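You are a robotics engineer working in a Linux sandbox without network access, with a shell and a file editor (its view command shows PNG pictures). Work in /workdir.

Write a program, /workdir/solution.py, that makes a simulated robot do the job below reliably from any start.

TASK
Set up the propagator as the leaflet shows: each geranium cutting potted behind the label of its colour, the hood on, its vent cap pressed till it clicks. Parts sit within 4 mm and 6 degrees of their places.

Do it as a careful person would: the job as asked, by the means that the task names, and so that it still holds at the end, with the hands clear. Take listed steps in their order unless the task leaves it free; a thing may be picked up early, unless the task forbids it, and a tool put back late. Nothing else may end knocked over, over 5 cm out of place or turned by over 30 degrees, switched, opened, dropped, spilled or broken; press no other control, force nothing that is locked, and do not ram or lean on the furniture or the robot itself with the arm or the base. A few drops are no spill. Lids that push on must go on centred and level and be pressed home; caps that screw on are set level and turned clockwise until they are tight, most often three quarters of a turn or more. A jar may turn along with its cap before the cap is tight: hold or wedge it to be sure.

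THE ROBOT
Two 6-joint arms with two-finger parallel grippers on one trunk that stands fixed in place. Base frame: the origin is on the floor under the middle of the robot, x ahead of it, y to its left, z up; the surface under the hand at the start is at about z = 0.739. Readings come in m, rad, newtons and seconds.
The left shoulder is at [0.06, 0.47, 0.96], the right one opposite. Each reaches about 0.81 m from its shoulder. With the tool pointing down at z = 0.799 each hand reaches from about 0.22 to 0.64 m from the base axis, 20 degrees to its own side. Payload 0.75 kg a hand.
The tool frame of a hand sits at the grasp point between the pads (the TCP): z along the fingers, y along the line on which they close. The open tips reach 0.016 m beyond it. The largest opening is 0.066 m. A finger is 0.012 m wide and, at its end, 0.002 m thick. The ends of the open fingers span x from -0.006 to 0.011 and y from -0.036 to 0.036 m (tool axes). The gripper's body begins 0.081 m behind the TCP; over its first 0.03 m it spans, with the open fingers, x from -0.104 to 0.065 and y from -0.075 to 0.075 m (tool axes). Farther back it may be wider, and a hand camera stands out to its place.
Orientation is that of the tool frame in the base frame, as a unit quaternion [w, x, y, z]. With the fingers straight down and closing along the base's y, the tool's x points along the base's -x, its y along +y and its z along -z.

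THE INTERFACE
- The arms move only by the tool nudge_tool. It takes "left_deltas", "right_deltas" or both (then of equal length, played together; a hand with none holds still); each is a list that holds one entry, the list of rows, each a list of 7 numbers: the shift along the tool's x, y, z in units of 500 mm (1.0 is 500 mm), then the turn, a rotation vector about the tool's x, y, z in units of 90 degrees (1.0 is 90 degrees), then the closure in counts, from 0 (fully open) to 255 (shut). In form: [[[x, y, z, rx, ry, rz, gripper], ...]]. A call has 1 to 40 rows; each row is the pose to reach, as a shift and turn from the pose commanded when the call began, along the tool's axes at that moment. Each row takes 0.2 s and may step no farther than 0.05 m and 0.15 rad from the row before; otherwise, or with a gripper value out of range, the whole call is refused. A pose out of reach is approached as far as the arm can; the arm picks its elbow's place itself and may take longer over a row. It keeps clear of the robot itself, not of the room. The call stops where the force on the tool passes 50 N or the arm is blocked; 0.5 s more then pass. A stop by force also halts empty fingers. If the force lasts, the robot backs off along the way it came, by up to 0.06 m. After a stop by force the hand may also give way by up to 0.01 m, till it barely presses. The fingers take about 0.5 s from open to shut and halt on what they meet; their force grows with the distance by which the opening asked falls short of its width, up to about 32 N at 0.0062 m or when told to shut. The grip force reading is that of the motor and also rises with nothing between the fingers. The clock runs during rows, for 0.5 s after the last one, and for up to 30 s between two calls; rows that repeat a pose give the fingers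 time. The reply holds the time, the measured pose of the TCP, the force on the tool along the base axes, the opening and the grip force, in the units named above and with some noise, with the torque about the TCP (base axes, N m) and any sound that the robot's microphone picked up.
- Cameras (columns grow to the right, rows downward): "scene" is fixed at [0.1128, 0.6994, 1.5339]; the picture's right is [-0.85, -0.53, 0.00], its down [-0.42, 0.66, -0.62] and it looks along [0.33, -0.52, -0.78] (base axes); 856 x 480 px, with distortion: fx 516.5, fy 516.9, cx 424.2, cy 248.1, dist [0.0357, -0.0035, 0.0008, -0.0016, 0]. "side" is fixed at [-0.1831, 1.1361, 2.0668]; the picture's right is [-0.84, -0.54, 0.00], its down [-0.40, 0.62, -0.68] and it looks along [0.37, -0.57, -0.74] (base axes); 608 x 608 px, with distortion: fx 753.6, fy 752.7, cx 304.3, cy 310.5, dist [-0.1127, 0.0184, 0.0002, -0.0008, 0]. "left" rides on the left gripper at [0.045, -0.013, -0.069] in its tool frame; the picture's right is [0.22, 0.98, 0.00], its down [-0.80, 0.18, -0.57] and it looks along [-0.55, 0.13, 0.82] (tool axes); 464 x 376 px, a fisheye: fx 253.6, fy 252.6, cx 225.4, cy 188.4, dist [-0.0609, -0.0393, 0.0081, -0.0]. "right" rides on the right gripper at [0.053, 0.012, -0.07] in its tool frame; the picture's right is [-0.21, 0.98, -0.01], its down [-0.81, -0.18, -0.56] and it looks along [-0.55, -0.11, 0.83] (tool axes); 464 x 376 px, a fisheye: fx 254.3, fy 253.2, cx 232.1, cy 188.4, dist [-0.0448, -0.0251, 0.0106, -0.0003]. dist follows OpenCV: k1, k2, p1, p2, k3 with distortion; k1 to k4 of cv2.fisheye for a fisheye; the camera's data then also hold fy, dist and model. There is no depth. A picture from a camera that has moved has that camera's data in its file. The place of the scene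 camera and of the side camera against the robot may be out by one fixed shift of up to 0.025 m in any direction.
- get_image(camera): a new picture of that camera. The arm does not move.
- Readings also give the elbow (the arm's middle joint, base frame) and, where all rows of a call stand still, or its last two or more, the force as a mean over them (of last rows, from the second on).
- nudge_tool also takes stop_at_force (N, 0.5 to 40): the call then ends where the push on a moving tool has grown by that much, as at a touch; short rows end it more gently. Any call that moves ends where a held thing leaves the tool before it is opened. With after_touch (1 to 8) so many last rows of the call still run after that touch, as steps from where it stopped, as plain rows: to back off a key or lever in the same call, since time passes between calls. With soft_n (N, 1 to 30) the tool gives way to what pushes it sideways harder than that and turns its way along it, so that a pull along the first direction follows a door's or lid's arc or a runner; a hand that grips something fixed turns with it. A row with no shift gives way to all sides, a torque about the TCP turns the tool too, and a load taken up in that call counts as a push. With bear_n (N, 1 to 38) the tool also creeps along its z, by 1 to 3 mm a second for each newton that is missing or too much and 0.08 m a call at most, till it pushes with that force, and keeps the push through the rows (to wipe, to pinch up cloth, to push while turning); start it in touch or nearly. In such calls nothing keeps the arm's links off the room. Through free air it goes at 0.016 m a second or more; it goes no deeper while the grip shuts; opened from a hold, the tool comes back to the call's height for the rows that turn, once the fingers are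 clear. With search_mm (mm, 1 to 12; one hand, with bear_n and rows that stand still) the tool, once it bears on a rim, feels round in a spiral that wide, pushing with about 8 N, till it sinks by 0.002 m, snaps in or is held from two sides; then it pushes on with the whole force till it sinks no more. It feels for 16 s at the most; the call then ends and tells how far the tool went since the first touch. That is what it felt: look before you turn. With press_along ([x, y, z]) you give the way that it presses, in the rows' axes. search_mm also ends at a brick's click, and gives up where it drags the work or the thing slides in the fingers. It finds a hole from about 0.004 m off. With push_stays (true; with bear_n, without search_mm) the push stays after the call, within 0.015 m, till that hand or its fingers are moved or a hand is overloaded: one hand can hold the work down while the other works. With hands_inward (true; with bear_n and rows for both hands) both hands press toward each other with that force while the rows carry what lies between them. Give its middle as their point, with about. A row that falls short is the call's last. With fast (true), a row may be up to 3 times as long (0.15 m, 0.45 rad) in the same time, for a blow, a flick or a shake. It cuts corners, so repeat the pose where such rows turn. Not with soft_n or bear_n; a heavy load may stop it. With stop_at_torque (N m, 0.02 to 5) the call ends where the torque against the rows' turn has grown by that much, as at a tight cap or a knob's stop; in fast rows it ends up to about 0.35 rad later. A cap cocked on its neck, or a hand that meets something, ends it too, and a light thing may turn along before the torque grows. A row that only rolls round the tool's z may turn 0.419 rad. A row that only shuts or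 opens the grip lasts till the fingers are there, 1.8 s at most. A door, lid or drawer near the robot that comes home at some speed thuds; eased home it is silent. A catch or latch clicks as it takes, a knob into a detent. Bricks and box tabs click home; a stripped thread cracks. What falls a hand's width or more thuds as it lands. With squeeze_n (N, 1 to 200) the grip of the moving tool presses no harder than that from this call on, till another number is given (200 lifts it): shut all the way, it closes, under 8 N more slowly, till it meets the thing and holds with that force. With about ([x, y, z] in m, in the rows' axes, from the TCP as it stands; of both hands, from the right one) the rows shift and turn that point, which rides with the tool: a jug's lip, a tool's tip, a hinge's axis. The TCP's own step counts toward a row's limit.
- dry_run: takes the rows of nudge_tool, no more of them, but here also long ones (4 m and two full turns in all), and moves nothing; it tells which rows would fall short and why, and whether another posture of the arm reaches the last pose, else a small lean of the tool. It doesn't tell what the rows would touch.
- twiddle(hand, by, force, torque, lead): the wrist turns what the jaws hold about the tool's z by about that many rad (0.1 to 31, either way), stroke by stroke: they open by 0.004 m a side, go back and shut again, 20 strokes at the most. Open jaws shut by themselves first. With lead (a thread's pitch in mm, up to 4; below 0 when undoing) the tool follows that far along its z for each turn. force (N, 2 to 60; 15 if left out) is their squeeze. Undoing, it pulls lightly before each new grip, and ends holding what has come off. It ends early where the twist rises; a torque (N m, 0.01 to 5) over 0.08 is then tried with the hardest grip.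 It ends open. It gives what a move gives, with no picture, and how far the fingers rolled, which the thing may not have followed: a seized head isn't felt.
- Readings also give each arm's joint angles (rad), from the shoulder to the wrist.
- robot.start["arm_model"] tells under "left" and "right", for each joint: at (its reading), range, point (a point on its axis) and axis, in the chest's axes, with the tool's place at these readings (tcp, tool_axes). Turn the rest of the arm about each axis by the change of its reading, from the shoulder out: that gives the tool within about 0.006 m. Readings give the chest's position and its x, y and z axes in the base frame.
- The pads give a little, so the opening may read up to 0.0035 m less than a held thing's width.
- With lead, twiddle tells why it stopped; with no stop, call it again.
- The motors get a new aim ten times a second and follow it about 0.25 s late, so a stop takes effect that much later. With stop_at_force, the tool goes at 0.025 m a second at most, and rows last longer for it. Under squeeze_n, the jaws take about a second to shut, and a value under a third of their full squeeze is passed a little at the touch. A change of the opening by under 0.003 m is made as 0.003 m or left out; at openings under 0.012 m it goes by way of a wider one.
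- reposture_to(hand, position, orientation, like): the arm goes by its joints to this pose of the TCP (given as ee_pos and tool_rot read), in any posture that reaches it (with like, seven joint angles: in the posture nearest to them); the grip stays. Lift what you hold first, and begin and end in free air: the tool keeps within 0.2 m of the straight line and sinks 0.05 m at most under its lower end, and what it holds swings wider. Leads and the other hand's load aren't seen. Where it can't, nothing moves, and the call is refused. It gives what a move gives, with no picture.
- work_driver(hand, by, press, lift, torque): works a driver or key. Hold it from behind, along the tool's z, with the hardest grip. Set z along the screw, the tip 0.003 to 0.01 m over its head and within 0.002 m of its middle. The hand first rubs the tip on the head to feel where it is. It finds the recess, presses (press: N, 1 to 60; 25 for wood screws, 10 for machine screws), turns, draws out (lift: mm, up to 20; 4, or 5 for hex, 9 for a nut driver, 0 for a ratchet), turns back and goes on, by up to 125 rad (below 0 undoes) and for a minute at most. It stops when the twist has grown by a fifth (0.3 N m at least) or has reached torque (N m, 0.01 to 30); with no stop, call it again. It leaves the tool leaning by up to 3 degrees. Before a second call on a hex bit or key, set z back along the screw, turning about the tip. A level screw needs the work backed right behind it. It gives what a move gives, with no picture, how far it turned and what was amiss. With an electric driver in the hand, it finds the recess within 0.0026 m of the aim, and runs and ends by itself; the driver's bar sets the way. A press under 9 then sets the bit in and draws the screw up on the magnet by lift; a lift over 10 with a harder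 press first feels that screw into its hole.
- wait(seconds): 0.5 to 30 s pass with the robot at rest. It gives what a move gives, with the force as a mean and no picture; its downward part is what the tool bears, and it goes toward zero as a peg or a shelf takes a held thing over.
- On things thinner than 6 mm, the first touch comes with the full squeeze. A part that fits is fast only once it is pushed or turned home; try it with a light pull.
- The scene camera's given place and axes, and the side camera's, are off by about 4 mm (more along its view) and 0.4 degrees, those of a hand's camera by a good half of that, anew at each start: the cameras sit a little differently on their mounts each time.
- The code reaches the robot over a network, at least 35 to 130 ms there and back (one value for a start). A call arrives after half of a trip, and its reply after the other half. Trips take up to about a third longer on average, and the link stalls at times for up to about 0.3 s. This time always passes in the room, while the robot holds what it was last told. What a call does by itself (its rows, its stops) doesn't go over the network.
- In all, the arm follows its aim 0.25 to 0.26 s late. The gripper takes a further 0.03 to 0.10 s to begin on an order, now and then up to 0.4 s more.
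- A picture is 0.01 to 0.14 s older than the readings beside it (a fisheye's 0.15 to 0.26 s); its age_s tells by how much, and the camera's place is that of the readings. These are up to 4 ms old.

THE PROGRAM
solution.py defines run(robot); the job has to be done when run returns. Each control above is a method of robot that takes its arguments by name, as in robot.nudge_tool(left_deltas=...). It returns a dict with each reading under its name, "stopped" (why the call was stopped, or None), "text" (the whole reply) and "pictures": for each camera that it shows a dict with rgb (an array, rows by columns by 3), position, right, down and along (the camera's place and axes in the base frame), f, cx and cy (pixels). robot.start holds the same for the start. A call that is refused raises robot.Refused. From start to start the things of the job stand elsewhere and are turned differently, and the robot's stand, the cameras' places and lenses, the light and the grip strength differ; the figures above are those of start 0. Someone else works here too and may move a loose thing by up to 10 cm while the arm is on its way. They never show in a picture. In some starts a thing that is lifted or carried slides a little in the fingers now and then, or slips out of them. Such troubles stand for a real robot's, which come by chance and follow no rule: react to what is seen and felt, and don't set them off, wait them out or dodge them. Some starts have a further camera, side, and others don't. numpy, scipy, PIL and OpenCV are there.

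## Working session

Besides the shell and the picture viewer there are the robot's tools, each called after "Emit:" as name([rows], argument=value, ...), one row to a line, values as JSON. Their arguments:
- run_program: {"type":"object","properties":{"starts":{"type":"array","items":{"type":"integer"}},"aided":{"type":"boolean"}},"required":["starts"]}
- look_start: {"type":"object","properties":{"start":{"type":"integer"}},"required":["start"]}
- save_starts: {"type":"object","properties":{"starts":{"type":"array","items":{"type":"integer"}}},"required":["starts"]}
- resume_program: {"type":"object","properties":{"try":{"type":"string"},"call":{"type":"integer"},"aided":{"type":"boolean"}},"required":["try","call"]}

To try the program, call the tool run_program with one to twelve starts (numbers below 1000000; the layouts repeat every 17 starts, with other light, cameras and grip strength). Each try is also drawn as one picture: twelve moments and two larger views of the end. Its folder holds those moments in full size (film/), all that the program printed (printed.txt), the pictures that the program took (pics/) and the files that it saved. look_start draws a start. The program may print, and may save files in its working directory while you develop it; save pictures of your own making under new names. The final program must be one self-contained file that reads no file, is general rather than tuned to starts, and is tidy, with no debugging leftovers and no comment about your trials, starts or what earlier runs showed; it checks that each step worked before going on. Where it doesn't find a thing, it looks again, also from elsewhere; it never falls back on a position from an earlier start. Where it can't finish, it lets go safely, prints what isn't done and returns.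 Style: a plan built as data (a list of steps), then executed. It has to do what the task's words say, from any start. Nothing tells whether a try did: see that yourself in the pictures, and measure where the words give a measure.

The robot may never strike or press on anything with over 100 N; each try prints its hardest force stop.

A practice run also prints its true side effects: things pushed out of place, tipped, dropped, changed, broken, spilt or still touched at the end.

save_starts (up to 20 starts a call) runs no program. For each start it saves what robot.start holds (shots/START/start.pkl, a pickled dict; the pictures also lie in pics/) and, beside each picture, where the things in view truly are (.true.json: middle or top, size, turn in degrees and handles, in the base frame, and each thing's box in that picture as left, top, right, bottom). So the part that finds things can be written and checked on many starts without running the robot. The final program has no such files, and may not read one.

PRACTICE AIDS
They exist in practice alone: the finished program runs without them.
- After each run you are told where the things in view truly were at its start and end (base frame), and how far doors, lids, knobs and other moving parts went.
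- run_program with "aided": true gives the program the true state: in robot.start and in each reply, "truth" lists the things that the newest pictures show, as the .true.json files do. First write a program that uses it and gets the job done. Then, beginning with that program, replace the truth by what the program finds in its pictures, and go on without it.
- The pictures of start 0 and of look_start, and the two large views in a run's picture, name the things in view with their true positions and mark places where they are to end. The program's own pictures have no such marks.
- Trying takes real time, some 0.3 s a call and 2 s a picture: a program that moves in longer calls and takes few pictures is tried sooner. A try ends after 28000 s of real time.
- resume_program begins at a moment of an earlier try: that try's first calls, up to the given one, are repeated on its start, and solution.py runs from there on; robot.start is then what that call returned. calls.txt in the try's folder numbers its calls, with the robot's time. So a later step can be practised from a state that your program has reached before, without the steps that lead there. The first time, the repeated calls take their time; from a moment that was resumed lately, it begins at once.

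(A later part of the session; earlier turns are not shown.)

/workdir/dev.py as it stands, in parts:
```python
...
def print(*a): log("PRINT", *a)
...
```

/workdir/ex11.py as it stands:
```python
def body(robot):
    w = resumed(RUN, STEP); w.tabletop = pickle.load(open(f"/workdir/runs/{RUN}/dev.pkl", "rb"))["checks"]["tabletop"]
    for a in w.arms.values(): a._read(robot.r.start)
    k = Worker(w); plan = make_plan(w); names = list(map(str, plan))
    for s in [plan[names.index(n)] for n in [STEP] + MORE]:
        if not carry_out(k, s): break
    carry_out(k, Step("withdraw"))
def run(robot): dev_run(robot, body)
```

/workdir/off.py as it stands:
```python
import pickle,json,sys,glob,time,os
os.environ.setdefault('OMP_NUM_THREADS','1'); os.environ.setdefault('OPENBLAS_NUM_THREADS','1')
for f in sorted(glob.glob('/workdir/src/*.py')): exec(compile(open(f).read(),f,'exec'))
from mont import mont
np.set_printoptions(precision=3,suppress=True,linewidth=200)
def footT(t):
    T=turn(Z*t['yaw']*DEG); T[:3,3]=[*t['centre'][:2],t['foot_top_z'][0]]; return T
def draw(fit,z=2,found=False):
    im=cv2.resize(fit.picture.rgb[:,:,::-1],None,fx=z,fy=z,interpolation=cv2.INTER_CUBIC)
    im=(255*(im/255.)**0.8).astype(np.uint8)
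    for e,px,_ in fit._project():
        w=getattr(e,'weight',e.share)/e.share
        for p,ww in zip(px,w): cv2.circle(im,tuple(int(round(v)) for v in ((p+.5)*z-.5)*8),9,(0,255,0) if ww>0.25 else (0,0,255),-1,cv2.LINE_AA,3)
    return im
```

```bash
cd /workdir && cat dev.py ex8.py sm.py; cat rs.sh
```

```text
# ================= development harness (not part of the final program)
import pickle, time, os, traceback
np.set_printoptions(precision=1, suppress=True, linewidth=220)
_LOG = open("log.txt", "w", buffering=1)
class Rec:
    def __init__(s, robot):
        s.r, s.start, s.Refused, s.n, s.pics, s.t, s.truth, s.calls = robot, robot.start, robot.Refused, 0, 0, 0.0, robot.start.get("truth"), []
    def __getattr__(s, name):
        def call(**kw):
            s.n += 1
            r = getattr(s.r, name)(**kw)
            s.t = r.get("t", s.t)
            if name == "get_image": s.pics += 1; s.truth = (r.get("truth") or []) + [t for t in s.truth or [] if "clay" in t["name"] and not any(np.linalg.norm(np.subtract(u["centre"], t["centre"])) < .03 for u in r.get("truth") or []) or t["name"] not in [u["name"] for u in r.get("truth") or []]]
            else:
                x = [l for l in r.get("text", "").split("\n") if l and not l.startswith(("left_", "right_", "chest", "t:", "truth", "stops so far", "left joints", "right joints"))]
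                if x: log("   TEXT", name, " | ".join(x)[:400])
            s.calls.append((name, kw, {k: v for k, v in r.items() if k != "pictures"}))
            return r
        return call
REC = None
_print = print
def log(*a): _print("%3d %5.1f" % (REC.n, REC.t), *a, file=_LOG)
def six(T): return np.r_[T[:3, 3] / MM, rotation_vector(T) / DEG]
def wdiff(a, b): return np.r_[(a[:3, 3] - b[:3, 3]) / MM, rotation_vector(a[:3, :3] @ b[:3, :3].T) / DEG]
def true_of(part, m=None):
    w = part.name.split()
    c = [t for t in REC.truth or [] if t["name"].endswith(w[-1]) and (len(w) == 1 or w[1] == "pot" or t["name"].startswith(w[0]))]
    return min(c, key=lambda t: np.linalg.norm(t["centre"] - (part.middle if m is None else m))) if c else None
def terr(part):
    t = true_of(part) if isinstance(part, Part) and part.parent else None
    if not t: return ""
    return "err%s yaw%.0f tilt %.0f/%s" % ((part.middle - t["centre"]) / MM, 0 if part.kind.turns == ROUND else wrapped(heading(part.pose) / DEG - t["yaw"], 180), lean(part.pose) / DEG, t.get("tilt"))
def snapshot(w):
    return dict(mean=w.belief.mean.copy(), cov=w.belief.cov.copy(),
                parts={k: (None if p.parent is None else "table" if p.parent is w.table else getattr(p.parent, "name", None) or [s for s, a in w.arms.items() if a.tool is p.parent][0], p.local.copy()) for k, p in w.parts.items()},
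                arms={s: dict(held=a.held and a.held.name, **{k: np.copy(v) if isinstance(v, np.ndarray) else v for k, v in vars(a).items() if isinstance(v, (np.ndarray, float, int, bool))}) for s, a in w.arms.items()})
def restore(w, s):
    k = len(w.belief.mean) - len(s["mean"]); w.belief.mean, w.belief.cov = np.pad(s["mean"], (0, k)), np.pad(np.array(s["cov"], float), (0, k))
    for k, (par, local) in s["parts"].items():
        w.parts[k].parent = None if par is None else w.table if par == "table" else w.arms[par].tool if par in w.arms else w.parts[par]; w.parts[k].local = local
    for side, d in s["arms"].items():
        vars(w.arms[side]).update(d); w.arms[side].held = d["held"] and w.parts[d["held"]]
SNAPS = {}
def wrap(cls, name):
    def deco(f):
        old = getattr(cls, name)
        setattr(cls, name, lambda self, *a, **k: f(old, self, *a, **k))
    return deco
@wrap(World, "picture")
def _(old, w, camera):
    p = old(w, camera); s = snapshot(w); s["cov"] = s["cov"].astype(np.float32); SNAPS[REC.pics] = [camera, s, None]; return p
@wrap(World, "fit")
def _(old, w, picture, things, *a):
    t = time.process_time(); LAST[:] = [None]; sup = old(w, picture, things, *a); s = snapshot(w); del s["cov"]
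    if REC.pics in SNAPS: SNAPS[REC.pics][2] = s
    if not QUIET: log("look#%d" % REC.pics, picture.name[0], things[0].name if things else "", "n%d" % len(LAST[0] or ()), sup and "%.2f" % sup, *["%s:%.1f" % (t.name, v) for t, v in (LAST[0] or {}).items() if v < 0.5 and len(LAST[0]) > 1], terr(things[0]) if things else "")
    return sup
LAST = [None]
@wrap(Fit, "refine")
def _(old, f, *a):
    old(f, *a)
    if LAST[0] is None: LAST[0] = dict(f.support)
    return f
@wrap(Arm, "follow")
def _(old, a, path, *args, **k):
    try: return old(a, path, *args, **k)
    finally: log("  move", a.side[0], (moved(path[-1], FINGERTIP) - a.world.table.pose[:3, 3]) / MM, "miss", wdiff(a.tool.pose, path[-1]), "F", a.force)
@wrap(Arm, "shut")
def _(old, a, *args, **k):
    old(a, *args, **k); log("  shut gap %.1f" % (a.gap / MM))
@wrap(Survey, "search")
def _(old, s, part, rests, *a):
    found = old(s, part, rests, *a); SCORES.extend(found); return found
SCORES, QUIET = [], []
@wrap(Lookout, "adopt")
def _(old, k, pictures, part, place):
    QUIET.append(1); sup = old(k, pictures, part, place); QUIET.pop()
    ADOPT.setdefault(part.name, []).append("%.2f+%.2f" % (([sc for sc, T in SCORES if T is place] + [9])[0], sup)); return sup
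ADOPT = {}
@wrap(Lookout, "find")
def _(old, k, pictures, parts, *a, **kw):
    ADOPT.clear(); SCORES.clear(); old(k, pictures, parts, *a, **kw)
    for p in parts: x = ADOPT.get(p.name, [""]); log("FIND", p.name, x[-1] if p.parent else "NONE", terr(p), "of", *x[:-1 if p.parent else 9])
@wrap(Lookout, "colour_score")
def _(old, k, pictures, part):
    x = old(k, pictures, part); log("COLOUR", part.name, "%.2f" % x); return x
@wrap(Lookout, "shows")
def _(old, k, picture, part):
    LAST[:] = [None]; x = old(k, picture, part); log("SHOWS", part.name, x, "%.2f" % LAST[0].get(part, -1)); return x
@wrap(Worker, "insert")
def _(old, k, *a):
    ok = old(k, *a); p = k.hold.arm.held; log("INSERT", p.name, ok, six(inverse(k.hold.seat.pose(k.world)) @ p.pose)[:3]); return ok
@wrap(Worker, "is_seated")
def _(old, k, p, seat):
    ok = old(k, p, seat)
    if p.parent is seat.parent and p.root().parent: log("SEAT", p.name, ok, six(inverse(seat.pose(k.world)) @ p.pose)[:3], "%.0f" % (lean(p.pose) / DEG), terr(p))
    return ok
@wrap(Arm, "press_down")
def _(old, a, f):
    PRESS[:] = [a.tool.pose]; old(a, f); PRESS.clear()
PRESS, GRIPPED = [], {}
@wrap(Thing, "put")
def _(old, p, parent, *a):
    if isinstance(p, Part) and p.parent and any(parent is x.tool for x in p.world.arms.values()):
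        t = true_of(p); GRIPPED[p.name] = (p.middle - t["centre"]) if t else 0
    old(p, parent, *a)
@wrap(Worker, "watch")
def _(old, k, *a):
    p = k.hold.arm.held; m = p.middle
    try: old(k, *a)
    finally:
        t = true_of(p, m)
        if t:
            d = (t["centre"] - m + GRIPPED.get(p.name, 0)) / MM
            if np.linalg.norm(d) > 3.5: log("SLIDE", p.name, d.round().astype(int), "tilt", t.get("tilt"), "left", p.parent and round(np.linalg.norm(t["centre"] - p.middle + GRIPPED.get(p.name, 0)) / MM))
@wrap(Arm, "send")
def _(old, a, *args, **k):
    x = old(a, *args, **k)
    if PRESS: log("BEAR", k.get("bear_n"), wdiff(a.tool.pose, PRESS[0])[:3], a.force)
    return x
_route, _carry, _run = choose_route, carry_out, run
def choose_route(w, p, *a):
    t = time.process_time(); h = _route(w, p, *a); log("ROUTE", p.name, "%.1f" % h.cost, h.arm and (h.arm.side, round(180 - lean(h.tool) / DEG), h.grip.drawback, h.seat.parent is w.table and h.seat.local[:3, 3] / MM), "%.0fs" % (time.process_time() - t)); return h
def carry_out(k, step):
    
    if str(step) not in CHECKS: checkpoint(k.world, str(step))
    CHECKS["tabletop"] = k.world.tabletop; return _carry(k, step)
def print(*a): log("PRINT", *a)
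def dev_run(robot, body):
    global REC
    REC = Rec(robot)
    try: body(REC)
    except Exception:
        log(traceback.format_exc()); _print(traceback.format_exc()[-200:])
    finally:
        pickle.dump(dict(start=START[0] if START else robot.start, snaps=SNAPS, calls=REC.calls, checks=CHECKS), open("dev.pkl", "wb"))
CHECKS, START = {}, []
def checkpoint(w, name):
    CHECKS[name] = snapshot(w); log("=== CHECKPOINT", name)
def resumed(run, name):
    d = pickle.load(open(f"/workdir/runs/{run}/dev.pkl", "rb")); REC.start = d["start"]; START.append(d["start"])
    w = World(REC); restore(w, d["checks"][name]); return w
XS = dict(zip(LEAFLET_ORDER, 68 * (np.arange(4) - 1.5)))
def run(robot): dev_run(robot, _run)
import sys,re,glob
for d in sorted(sum((glob.glob(f'/workdir/runs/{a}*') for a in sys.argv[1:]),[])):
    o=[]
    for l in open(d+'/log.txt'):
        w=re.sub(r' +',' ',l.strip()).replace('[ ','[').split(' ',2)
        if len(w)<3: continue
        n,_,t=w
        if t.startswith('FIND'):
            m=re.search(r' (-?\d\.\d\d)\+(\d\.\d\d)',t); e=re.search(r'err\[(.*?)\]',t); e=max(abs(float(x)) for x in e.group(1).split()) if e else 0
            if 'NONE' in t or e>14 or float(m[1])+float(m[2])<.9 or int(n)>40: o.append(f'{n}:{re.split(" err| of",t)[0]} e{e:.0f}')
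        elif t.startswith('INSERT') and 'False' in t: o.append(f'{n}:ins-'+''.join(x[:2] for x in t[7:t.index('False')].split()))
        elif t.startswith('SEAT') and 'False' in t: o.append(f'{n}:{t[:t.index("err")-1] if "err" in t else t}')
        elif t.startswith('ROUTE') and 'array' in t: o.append(f'{n}:relay-'+''.join(x[:2] for x in re.split(r' \d',t[6:])[0].split()))
        elif t.startswith('SLIDE') and max(map(int,re.findall(r'\d+',t)[:3]))>8: o.append(f'{n}:'+t)
        elif t.startswith(('PRINT','TEXT')) : o.append(f'{n}:'+t.split(' ',1)[1].replace('nudge_tool ','').replace('is not where it was','GONE')[:70])
        elif 'Error' in l: o.append(l.strip()[:150])
    p=[]
    for x in o:
        if not p or x!=p[-1]: p.append(x)
    p=re.sub(r'\d+:seat [a-z ]+: the ([a-z ]+) GONE \| (\d+):FIND [a-z ]+ 0.[6-9].\+[01]\.[089]. e[0-9]\b',r'\2:moved \1',' | '.join(p)); p=re.sub(r'(\d+:(ins-\w+))( \| \d+:\2)+',lambda m:m[1]+'x%d'%(m[0].count('|')+1),p).split(' | ')
    print('##',d.split('/')[-1],' | '.join(p[:12]+p[12:][-1:]))
# rs.sh RUN "step" "['more steps']"
cd /workdir; (cat src/*.py dev.py; echo; echo "RUN, STEP, MORE = '$1', '$2', ${3:-[]}"; cat ex11.py) > solution.py
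```

```bash
cd /workdir && grep -n "CHECKPOINT seat hood" runs/024_start27/log.txt; grep -n "blocked" runs/024_start27/log.txt | cut -c1-200; cat t24.py; cat t22.py; cat t23.py; cat lr.sh
```

```text
547:440 815.8 === CHECKPOINT seat hood
563:456 856.5    TEXT nudge_tool stopped in row 7 (left hand): the arm was blocked; the commanded pose is now the measured one
565:456 856.5 PRINT seat hood: the left arm was stopped: stopped in row 7 (left hand): the arm was blocked; the commanded pose is now the measured one
from t23 import *
import re
np.set_printoptions(precision=3,suppress=True,linewidth=200)
D=pickle.load(open(f'runs/{sys.argv[1]}/dev.pkl','rb')); s='left'; st=D['start']; sh=pose(np.add(st['chest position'],st['arm_model'][s]['point'][1])); mir=np.array([-1,1,1,-1,1,-1])
J=lambda r:np.delete(r[s+'_joint angles'],2)*mir
cmd=sh@links_of(J(st))[2]
for k,(n,kw,r) in enumerate(D['calls'],1):
    if n=='reposture_to' and kw['hand']==s: w,x,y,z=kw['orientation']; cmd=pose(kw['position'],Rotation.from_quat([x,y,z,w]).as_matrix())
    if s+'_deltas' not in kw: continue
    C=[cmd@pose(np.array(row[:3])*.5,rotation(np.array(row[3:6])*90*DEG)) for row in kw[s+'_deltas'][0]]; cmd=C[-1]
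    if str(k) in sys.argv[2:]: print(k,'q2cmd',[int(1000*joints_of(inverse(sh)@c)[1]) for c in C],'got %d'%(1000*J(r)[1]),'lags',(1000*(J(r)-joints_of(inverse(sh)@cmd))).round())
import sys,pickle,numpy as np
np.set_printoptions(precision=3,suppress=True,linewidth=200)
D=pickle.load(open(f'runs/{sys.argv[1]}/dev.pkl','rb')); s=sys.argv[4] if len(sys.argv)>4 else 'left'
for k in range(int(sys.argv[2]),int(sys.argv[3])+1):
    n,kw,r=D['calls'][k-1]
    if s+'_ee_pos' in r: print(k,n[:5],'t%.1f'%r['t'],len(kw.get(s+'_deltas',[[]])[0]),np.array(r[s+'_ee_pos']),np.array(r[s+'_joint angles'])[[1,3,5]],r[s+'_ft_force'],r[s+'_ft_torque'],(r['stopped'] or '')[11:50])
import sys,glob,pickle,numpy as np
from off import *
def series(run,s='left'):
    D=pickle.load(open(f'{run}/dev.pkl','rb')); st=D['start']; sh=pose(np.add(st['chest position'],st['arm_model'][s]['point'][1])); mir=np.array([-1,1,1,-1,1,-1]) if s=='left' else 1
    J=lambda r:np.delete(r[s+'_joint angles'],2)*mir
    cmd=sh@links_of(J(st))[2]; out=[]; pq=J(st)
    for k,(n,kw,r) in enumerate(D['calls'],1):
        if s+'_deltas' not in kw: continue
        if 'bear_n' in kw or r['stopped']: break
        row=np.array(kw[s+'_deltas'][0][-1]); cmd=cmd@pose(row[:3]*.5,rotation(row[3:6]*90*DEG))
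        q=J(r); c=joints_of(inverse(sh)@cmd); L=links_of(q); ax=L[0][:3,1]
        tau=ax@(np.cross(L[2][:3,3],r[s+'_ft_force'])+r[s+'_ft_torque'])
        rad=np.array([np.cos(q[0]),np.sin(q[0]),0]); 
        G=9.81*(0.8*rad@moved(L[0],np.array([.02,0,.26]))+.73*rad@moved(L[1],Z*.18)+.97*rad@moved(L[2],-Z*.12))
        out.append([k,r['t'],q[1]-c[1],tau,G,q[1]-pq[1],rad@L[2][:3,3],r[s+'_finger_gap'],r[s+'_finger_force']]); pq=q
    return np.array(out)
if __name__=='__main__':
  np.set_printoptions(precision=3,suppress=True,linewidth=200)
  for d in sorted(sum((glob.glob(f'runs/{a}*') for a in sys.argv[1:]),[])):
    try: A=series(d)
    except Exception as e: continue
    if len(A)<50: continue
    M=np.c_[A[:,2],-A[:,4],np.ones(len(A))]; x=np.linalg.lstsq(M,A[:,3],rcond=None)[0]; res=A[:,3]-M@x
    hood=(abs(A[:,7]-.048)<.004)&(A[:,8]>20); up=A[:,5]<-0.004; dn=A[:,5]>0.004
    fu=np.polyfit(A[up&~hood,4],A[up&~hood,3],1); fd=np.polyfit(A[dn&~hood,4],A[dn&~hood,3],1)
    i=np.where(hood&up)[0][:2]
    print(d[5:],'kp,g,c',x.round(2),'sd%.2f'%res.std(),'fric up',fu.round(2),'dn',fd.round(2),*['| G%.1f tau%.1f res%.1f m%.2f'%(A[j,4],A[j,3],res[j],(A[j,3]-np.polyval(fu,A[j,4]))/A[j,6]/9.81) for j in i])
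#!/bin/bash
# lr.sh RUN firstcall lastcall [grep] [width]
sed 's/  */ /g;s/^ //' /workdir/runs/$1*/log.txt | awk -v a=$2 -v b=$3 '$1>=a&&$1<=b' | grep -E "${4:-.}" | cut -d' ' -f1,3- | cut -c1-${5:-150}
```

```bash
cd /workdir && sh lr.sh 024_start27 440 490 "" 170; python t22.py 024_start27 448 480; python t24.py 024_start27 452 453 454 455 456
```

```text
440 look#125 l base n6 0.95 err[-1.1 -4.6 2.2] yaw0 tilt 0/0
440 COLOUR purple cutting 1.00
440 SHOWS purple cutting True -1.00
440 SHOWS purple label True 0.84
440 SEAT grid True [-0.6 -0.8 1.3] 0 err[-1.8 -4.9 3.7] yaw0 tilt 0/0
440 SEAT grid True [-0.6 -0.8 1.3] 0 err[-1.8 -4.9 3.7] yaw0 tilt 0/0
440 SEAT purple pot True [ 0.9 -0.3 0.6] 1 err[-2.1 -4.8 4.2] yaw0 tilt 1/0
440 SEAT purple pot True [ 0.9 -0.3 0.6] 1 err[-2.1 -4.8 4.2] yaw0 tilt 1/0
440 SEAT pink pot True [0.5 0.8 0.3] 1 err[-1.3 -4.6 3.9] yaw0 tilt 1/0
440 SEAT pink pot True [0.5 0.8 0.3] 1 err[-1.3 -4.6 3.9] yaw0 tilt 1/0
440 SEAT white pot True [0.5 0.9 0.2] 1 err[-1.4 -4.5 3.9] yaw0 tilt 1/0
440 SEAT white pot True [0.5 0.9 0.2] 1 err[-1.4 -4.5 3.9] yaw0 tilt 1/0
440 SEAT red pot True [-0.4 1.1 0.4] 1 err[-1.4 -4.1 4.2] yaw0 tilt 1/0
440 SEAT red pot True [-0.4 1.1 0.4] 1 err[-1.4 -4.1 4.2] yaw0 tilt 1/0
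440 SEAT red cutting True [-0. 0. 0.] 1 err[ 1.1 -6.4 4.2] yaw0 tilt 1/0
440 SEAT red cutting True [-0. 0. 0.] 1 err[ 1.1 -6.4 4.2] yaw0 tilt 1/0
440 SEAT white cutting True [0. 0. 0.] 1 err[-0.9 -3.3 3.9] yaw0 tilt 1/0
440 SEAT white cutting True [0. 0. 0.] 1 err[-0.9 -3.3 3.9] yaw0 tilt 1/0
440 SEAT pink cutting True [0. 0. 0.] 1 err[-0.8 -5.6 3.9] yaw0 tilt 1/0
440 SEAT pink cutting True [0. 0. 0.] 1 err[-0.8 -5.6 3.9] yaw0 tilt 1/0
440 SEAT purple cutting True [ 0. -0. 0.] 1 err[-4.3 -2.6 4.2] yaw0 tilt 1/0
440 SEAT purple cutting True [ 0. -0. 0.] 1 err[-4.3 -2.6 4.2] yaw0 tilt 1/0
440 SEAT white label True [-0.2 1.1 0.1] 1 err[-2.2 -3.8 3.3] yaw-0 tilt 1/0
440 SEAT white label True [-0.2 1.1 0.1] 1 err[-2.2 -3.8 3.3] yaw-0 tilt 1/0
440 SEAT purple label True [-0. 1.1 -0.3] 1 err[-1.5 -4.8 2.8] yaw-0 tilt 1/0
440 SEAT purple label True [-0. 1.1 -0.3] 1 err[-1.5 -4.8 2.8] yaw-0 tilt 1/0
440 SEAT red label True [-0.6 -0.7 -1.6] 2 err[-2.4 -5.1 1.6] yaw1 tilt 2/4
440 SEAT red label True [-0.6 -0.7 -1.6] 2 err[-2.4 -5.1 1.6] yaw1 tilt 2/4
440 SEAT pink label True [-0.3 0.7 -3.7] 1 err[-1.3 -4.4 -0.5] yaw0 tilt 1/0
440 SEAT pink label True [-0.3 0.7 -3.7] 1 err[-1.3 -4.4 -0.5] yaw0 tilt 1/0
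440 === CHECKPOINT seat hood
440 ROUTE hood 45.1 ('left', 50, 0, False) 4s
441 move l [569.5 91.6 143.8] miss [-2.9 -0.9 -5.5 -0. 0.5 -0.7] F [ 8. -8.2 -3.7]
442 look#126 l hood n1 0.79 err[ 0.6 -3.8 1.7] yaw-0 tilt 0/0
444 move l [646. 82. 139.2] miss [-0.7 0.2 8.8 -0.3 -0.3 -0.1] F [-7.1 7. 1.8]
445 look#127 l hood n1 0.49 err[ 0.4 -3.6 1.7] yaw-0 tilt 0/0
446 move l [674.7 78.9 114.8] miss [ 0.2 -0.7 1.4 -0.3 0. -0.1] F [-13.5 10.8 1.9]
447 look#128 l hood n1 0.28 err[ 0.4 -3.6 1.7] yaw-0 tilt 0/0
447 look#128 l hood n1 0.34 err[ 0.4 -3.6 1.7] yaw-0 tilt 0/0
447 COLOUR hood 0.65
448 move l [684.6 77.8 106.4] miss [ 0. -0.6 0.9 0. -0.1 0.1] F [-15.6 11.6 1.4]
449 move l [691.5 77.1 100.6] miss [ 0.1 -0.6 0.1 -0. -0. 0. ] F [-14.5 11.7 1.5]
450 shut gap 47.8
453 move l [705.5 305.2 105. ] miss [-3.1 -0.9 -7.1 -0.1 0.8 -0.4] F [10.6 -4.7 -5.5]
454 move l [702.2 304.2 137.8] miss [ -6. 2.3 -20. 0.6 1.8 -0.2] F [ 2. -0.4 -9.1]
455 look#129 l hood n1 0.45 err[ 0.7 -2.5 1.7] yaw0 tilt 2/1
456 TEXT nudge_tool stopped in row 7 (left hand): the arm was blocked; the commanded pose is now the measured one
456 move l [695.8 306.6 250.2] miss [ -7.7 2.9 -126. 2. 5.3 -0.1] F [ 3.9 -1.1 -2.1]
456 PRINT seat hood: the left arm was stopped: stopped in row 7 (left hand): the arm was blocked; the commanded pose is now the measured one
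457 look#130 l hood n1 0.29 err[-6.1 -2.6 2.4] yaw-0 tilt 7/3
457 look#130 l hood n1 0.43 err[-0.9 -3.1 2.2] yaw-0 tilt 2/3
457 SLIDE hood [ 7 -1 -1] tilt 3 left 1
458 move l [705.4 305.4 104.8] miss [ 2.5 -2.1 17.9 -0.3 -1.9 -0.3] F [-11.8 4.3 -2.6]
459 move l [705.4 305.4 95.8] miss [ 1.9 0.1 4.5 -0.6 -0.6 0.3] F [-11.2 3.8 -1. ]
461 move l [680.9 307. 170.5] miss [ 3.8 0.8 22.3 -1.1 -2.3 0.2] F [11.8 -4.4 -2.6]
463 look#131 l hood n1 0.77 err[-0.8 -2.9 1.7] yaw-0 tilt 0/0
463 SHOWS hood True 0.78
464 move l [684.7 307.9 193.3] miss [-0.7 0.7 3.7 0.2 -0.1 0. ] F [ 5.9 -0.9 -4.3]
466 move l [310. 670. 264.6] miss [ 1.5 0.5 0.6 0.3 -0.3 -0.3] F [6.6 4.9 1.4]
468 ROUTE hood 10.7 ('left', 45, 0, False) 0s
469 move l [582.4 310.7 143.5] miss [ 0.3 1.4 1.3 0. -0.2 0.5] F [-2.5 1.5 3.1]
470 look#134 l hood n1 0.85 err[ 1.1 -3.5 1.6] yaw-0 tilt 0/0
472 move l [665.5 306.9 142.8] miss [-1.6 0.7 -0.7 -0.2 0.4 -0. ] F [-10.2 3.7 1.3]
473 look#135 l hood n1 0.45 err[ 0.5 -3.1 1.6] yaw0 tilt 0/0
474 move l [691.8 305.6 116. ] miss [-0.4 0. -1.3 0.3 0.3 -0.2] F [-10.7 2.8 2.2]
475 look#136 l hood n1 0.45 err[ 0.1 -3.4 1.6] yaw0 tilt 0/0
476 move l [700.6 304.8 106.8] miss [ 0.9 1.2 1.4 0.2 -0.3 0.2] F [-4.8 1.4 3.2]
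477 move l [706.9 304.4 100.4] miss [-1.4 -0.2 -1.6 -0.2 0.1 0.3] F [-10.3 3.7 2.2]
478 shut gap 47.8
479 move l [693.6 315.6 105.2] miss [ 1.3 -0.4 -5. -0.2 0.3 0. ] F [10.9 -4.2 -5.5]
480 move l [694.9 315.1 140.2] miss [ -3.2 0.4 -16.7 0.5 1.8 -0.1] F [ 0.6 -0.7 -9.9]
481 look#137 l hood n1 0.42 err[-0.9 -4. 1.7] yaw1 tilt 2/2
482 move l [691.3 315.7 251.7] miss [ 0.5 -0.2 -2.1 -0.2 -0. -0.2] F [ 0.1 -0.7 -9.9]
484 move l [550.7 125.1 178.8] miss [ 1.4 -1.6 2.2 -0.2 0.1 0.2] F [ 1.8 -0.8 1.1]
485 look#138 l base n1 0.82 err[-1.9 -4.2 2. ] yaw0 tilt 0/0
485 look#138 l hood n1 0.15 err[-1.8 -3.5 7.5] yaw-1 tilt 0/0
485 look#138 l hood n1 0.50 err[-1.7 -4.4 2.4] yaw-0 tilt 1/0
485 SLIDE hood [ 2 0 -6] tilt 0 left 2
486 move l [551.5 128.4 162.8] miss [ 1.4 0. 1.8 -0.3 -0.5 0.1] F [ 1.2 -1.5 0.2]
487 move l [549.7 128.9 153.3] miss [ 0.4 -0.4 0.8 -0.2 -0.1 -0.2] F [ 1.7 -0.4 1.1]
490 move l [547.7 126.6 144. ] miss [ 1.1 -0.3 0.4 -0.1 0.2 -0.3] F [ 8.8 -7.8 -6.4]
448 nudge t831.2 8 [0.674 0.079 0.854] [1.134 0.609 0.716] [-15.6, 11.6, 1.4] [-0.1, -0.12, -0.12] 
449 nudge t833.2 7 [0.681 0.079 0.847] [1.196 0.506 0.744] [-14.5, 11.7, 1.5] [-0.09, -0.13, -0.11] 
450 nudge t837.8 19 [0.683 0.079 0.847] [1.201 0.506 0.733] [9.5, -9.5, 4.1] [0.22, 0.15, 0.2] 
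451 nudge t842.8 20 [0.693 0.147 0.847] [0.972 0.962 0.417] [12.2, -9.8, -4.2] [0.04, 0.02, 0.11] 
452 nudge t847.4 20 [0.704 0.24  0.845] [0.867 1.175 0.318] [12.4, -6.8, -5.1] [-0.08, 0.28, 0.13] 
453 nudge t851.4 17 [0.691 0.305 0.845] [0.761 1.384 0.218] [10.6, -4.7, -5.5] [-0.03, 0.0, 0.19] 
454 nudge t854.3 11 [0.685 0.308 0.865] [0.709 1.389 0.271] [2.0, -0.4, -9.1] [-0.11, -0.15, -0.12] 
456 nudge t856.5 12 [0.679 0.312 0.872] [0.693 1.344 0.407] [3.9, -1.1, -2.1] [0.05, 0.18, 0.11] row 7 (left hand): the arm was blocked;
458 nudge t859.2 9 [0.7   0.306 0.872] [0.756 1.241 0.401] [-11.8, 4.3, -2.6] [-0.05, -0.19, -0.12] 
459 nudge t861.4 8 [0.699 0.308 0.849] [0.794 1.239 0.387] [-11.2, 3.8, -1.0] [-0.08, 0.01, 0.03] 
460 nudge t862.5 1 [0.699 0.307 0.85 ] [0.794 1.237 0.386] [-9.5, 2.8, 0.8] [0.01, -0.1, -0.04] 
461 nudge t865.1 10 [0.677 0.31  0.942] [0.572 1.337 0.461] [11.8, -4.4, -2.6] [-0.07, -0.19, -0.07] 
462 nudge t865.9 1 [0.676 0.31  0.942] [0.571 1.337 0.464] [11.1, -2.9, -3.3] [-0.07, -0.2, -0.02] 
464 nudge t867.3 3 [0.676 0.311 0.946] [0.564 1.337 0.471] [5.9, -0.9, -4.3] [-0.1, -0.15, -0.06] 
465 repos t868.1 0 [0.676 0.311 0.945] [0.565 1.337 0.471] [3.2, -1.8, -0.4] [-0.02, -0.08, -0.03] 
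466 nudge t872.2 17 [0.315 0.677 1.015] [-0.103  1.84   1.382] [6.6, 4.9, 1.4] [0.14, -0.13, 0.02] 
469 nudge t876.5 16 [0.572 0.313 0.892] [0.368 1.869 0.258] [-2.5, 1.5, 3.1] [0.12, 0.1, 0.21] 
471 nudge t877.5 1 [0.572 0.313 0.892] [0.368 1.869 0.258] [-2.5, 0.8, 1.8] [0.15, 0.04, 0.15] 
472 nudge t879.4 6 [0.655 0.309 0.89 ] [0.586 1.492 0.335] [-10.2, 3.7, 1.3] [-0.08, -0.15, -0.1] 
474 nudge t881.6 7 [0.682 0.308 0.863] [0.714 1.358 0.34 ] [-10.7, 2.8, 2.2] [-0.07, -0.13, -0.08] 
476 nudge t883.6 6 [0.692 0.307 0.856] [0.754 1.311 0.34 ] [-4.8, 1.4, 3.2] [0.09, 0.19, 0.1] 
477 nudge t885.3 5 [0.697 0.306 0.847] [0.785 1.283 0.339] [-10.3, 3.7, 2.2] [0.07, 0.09, 0.04] 
478 nudge t889.7 19 [0.697 0.306 0.848] [0.785 1.281 0.339] [-10.4, 3.5, 1.9] [0.01, -0.15, -0.01] 
479 nudge t891.5 6 [0.685 0.316 0.848] [0.747 1.349 0.34 ] [10.9, -4.2, -5.5] [-0.14, 0.11, -0.04] 
480 nudge t894.4 11 [0.683 0.318 0.872] [0.705 1.325 0.422] [0.6, -0.7, -9.9] [-0.07, -0.16, -0.13] 
452 q2cmd [905, 899, 893, 935, 944, 954, 957, 911, 901, 891, 882, 873, 864, 855, 847, 839, 832, 825, 817, 811] got 867 lags [-5. 56. -5. -6.  8. -0.]
453 q2cmd [804, 793, 780, 767, 754, 743, 740, 737, 732, 727, 723, 721, 719, 714, 709, 708, 708] got 761 lags [ -5.  53.  -4. -28.   7.  20.]
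454 q2cmd [714, 700, 692, 684, 676, 668, 660, 653, 645, 642, 642] got 709 lags [-3. 66. 17. -4.  0.  3.]
456 q2cmd [633, 611, 591, 571, 553, 536, 521, 507, 494, 483, 480, 480] got 693 lags [  -4.  213.  139.  124. -165. -136.]
```

```bash
cd /workdir && python t24.py 024_start27 479 480 482 483 484; python t22.py 024_start27 482 484; cat ex10.py; ls runs | tail -40
```

```text
479 q2cmd [733, 720, 708, 695, 690, 690] got 747 lags [-2. 57. -0.  0. -1. -7.]
480 q2cmd [737, 691, 683, 676, 668, 661, 654, 647, 640, 638, 638] got 705 lags [-4. 67. 18. -0.  7. -3.]
482 q2cmd [631, 612, 594, 578, 562, 548, 536, 525, 516, 508, 506, 506] got 569 lags [-2. 63. 22. -3. -3. -1.]
483 q2cmd [502, 495, 488, 481, 474, 467, 460, 452, 446, 438, 431, 424, 417, 410, 403, 396, 389, 382, 375, 368] got 429 lags [  2.  60.   1. -11.   9.   1.]
484 q2cmd [403, 432, 444, 458, 472, 488, 495, 495] got 508 lags [  3.  13.  -3. -19.  12.  13.]
482 nudge t897.6 12 [0.684 0.317 0.998] [0.569 1.127 0.728] [0.1, -0.7, -9.9] [-0.06, -0.21, -0.04] 
483 nudge t902.3 20 [0.547 0.13  1.   ] [0.429 1.361 0.756] [10.9, -9.4, -2.6] [0.14, 0.2, 0.15] 
484 nudge t904.5 8 [0.543 0.124 0.929] [0.508 1.482 0.606] [1.8, -0.8, 1.1] [0.13, 0.11, 0.15] 
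def body(robot):
    w = resumed("019_start27", "seat hood"); a = w.arms["left"]; r0 = robot.r.start; a._read(r0)
    D = pickle.load(open("/workdir/runs/019_start27/dev.pkl", "rb"))
    cmd = a.command
    for n, kw, r in D["calls"][465:475]:
        if "left_deltas" in kw:
            row = np.array(kw["left_deltas"][0][-1]); cmd = cmd @ pose(row[:3] * .5, rotation(row[3:6] * 90 * DEG))
    a.command = cmd; a.closure = 255; T0 = links_of(a.joints)[2]
    def G(q):
        L = links_of(q); rad = np.array([np.cos(q[0]), np.sin(q[0]), 0])
        return 9.81*(0.8*rad@moved(L[0],np.array([.02,0,.26]))+.73*rad@moved(L[1],Z*.18)+.97*rad@moved(L[2],-Z*.12))
    def go(q0, d2, d3=-0.015, rows=2):
        r = a.send([a.shoulder @ links_of(q0 + [0, d2, d3, 0, 0, 0])[2]] * rows); return (a.joints - q0)[1]
    def test(q0, name):
        o = []
        for d in (0.04, 0.055, 0.07, 0.085, 0.1, 0.115):
            o.append(go(q0, -d))
            if o[-1] < -0.025: break
        log(name, "G%.2f" % G(q0), "q%.2f %.2f" % tuple(q0[1:3]), np.array(o) * 1000); go(q0, -0.005)
    q0 = joints_of(T0); a.open_to(0.066); test(q0, "empty"); a.shut(32); test(q0, "hood")
    for y in (0.03, 0.06, 0.09, 0.12, 0.15):
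        q0 = joints_of(pose(Y * y) @ T0); test(q0, "hood y%.2f" % y)
def run(robot): dev_run(robot, body)
014_start4
014_start9
015_start21
015_start29
015_start34
016_start18
016_start22
016_start24
016_start31
017_start18
017_start19
017_start20
017_start23
017_start24
017_start25
017_start27
017_start30
017_start31
017_start33
018_start31
019_start20
019_start23
019_start26
019_start27
019_start28
019_start30
019_start31
019_start33
020_start27
021_start27
022_start20
023_start20
024_start27
024_start28
024_start36
024_start39
024_start41
024_start42
024_start48
024_start52
```

```bash
cd /workdir && python see.py 024_start27 2 1.3 129r 130r 137r 132r && python - <<'E'
import pickle
D=pickle.load(open('runs/024_start27/dev.pkl','rb'))
for k in (455,457,481):
    n,kw,r=D['calls'][k-1]
    for t in r['truth']: 
        if t['centre'][1]>0.2: print(k,t['name'],t['centre'],t.get('size'),t.get('yaw'),t.get('tilt'))
print(D['calls'][455][2]['text'])
E
```

```text
455 red geranium cutting [0.572, 0.228, 0.794] [0.047, 0.045, 0.097] -127.0 0
455 red plant label [0.527, 0.234, 0.771] [0.017, 0.003, 0.06] 82.0 4
455 clay pot [0.575, 0.226, 0.766] [0.055, 0.055, 0.05] 27.0 0
455 clear hood [0.689, 0.31, 0.809] [0.283, 0.109, 0.111] -94.0 1
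457 red geranium cutting [0.568, 0.229, 0.794] [0.047, 0.045, 0.097] -126.0 0
457 red plant label [0.522, 0.234, 0.771] [0.017, 0.003, 0.06] 83.0 4
457 clay pot [0.571, 0.228, 0.766] [0.055, 0.055, 0.05] 28.0 0
457 clear hood [0.683, 0.315, 0.815] [0.283, 0.109, 0.111] -94.0 3
481 red geranium cutting [0.568, 0.229, 0.794] [0.047, 0.045, 0.097] -126.0 0
481 red plant label [0.522, 0.234, 0.771] [0.017, 0.003, 0.06] 83.0 4
481 clay pot [0.571, 0.228, 0.766] [0.055, 0.055, 0.05] 28.0 0
481 clear hood [0.689, 0.32, 0.813] [0.283, 0.109, 0.111] -91.0 2
t: 856.5
left_ee_pos: [0.6787, 0.3117, 0.8721]
left_tool_rot: [0.368, 0.058, 0.928, 0.005]
left_ft_force: [3.9, -1.1, -2.1]
left_ft_torque: [0.05, 0.18, 0.11]
left_finger_gap: 0.0478
left_finger_force: 32.6
left_joint angles: [0.305, 0.693, 0.0, 1.344, -0.452, 0.407, 0.532]
left_elbow: [0.2869, 0.399, 1.1528]
right_ee_pos: [0.3188, -0.6741, 1.0177]
right_tool_rot: [0.018, 0.287, 0.958, -0.005]
right_ft_force: [-2.5, 2.6, -1.9]
right_ft_torque: [-0.09, -0.11, 0.02]
right_finger_gap: 0.066
right_finger_force: 0.0
right_joint angles: [-0.67, -0.112, 0.0, 1.841, 0.003, 1.375, -0.091]
right_elbow: [0.08, -0.4861, 1.2651]
left joints allow a turn about the tool's z of: [3.491, -2.443]
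chest position: [0.0001, 0.0, 0.96]
chest axes: [[1.0, 0.0, -0.0001], [0.0, 1.0, 0.0], [0.0001, 0.0, 1.0]]
stops so far: 1
stopped in row 7 (left hand): the arm was blocked; the commanded pose is now the measured one
```

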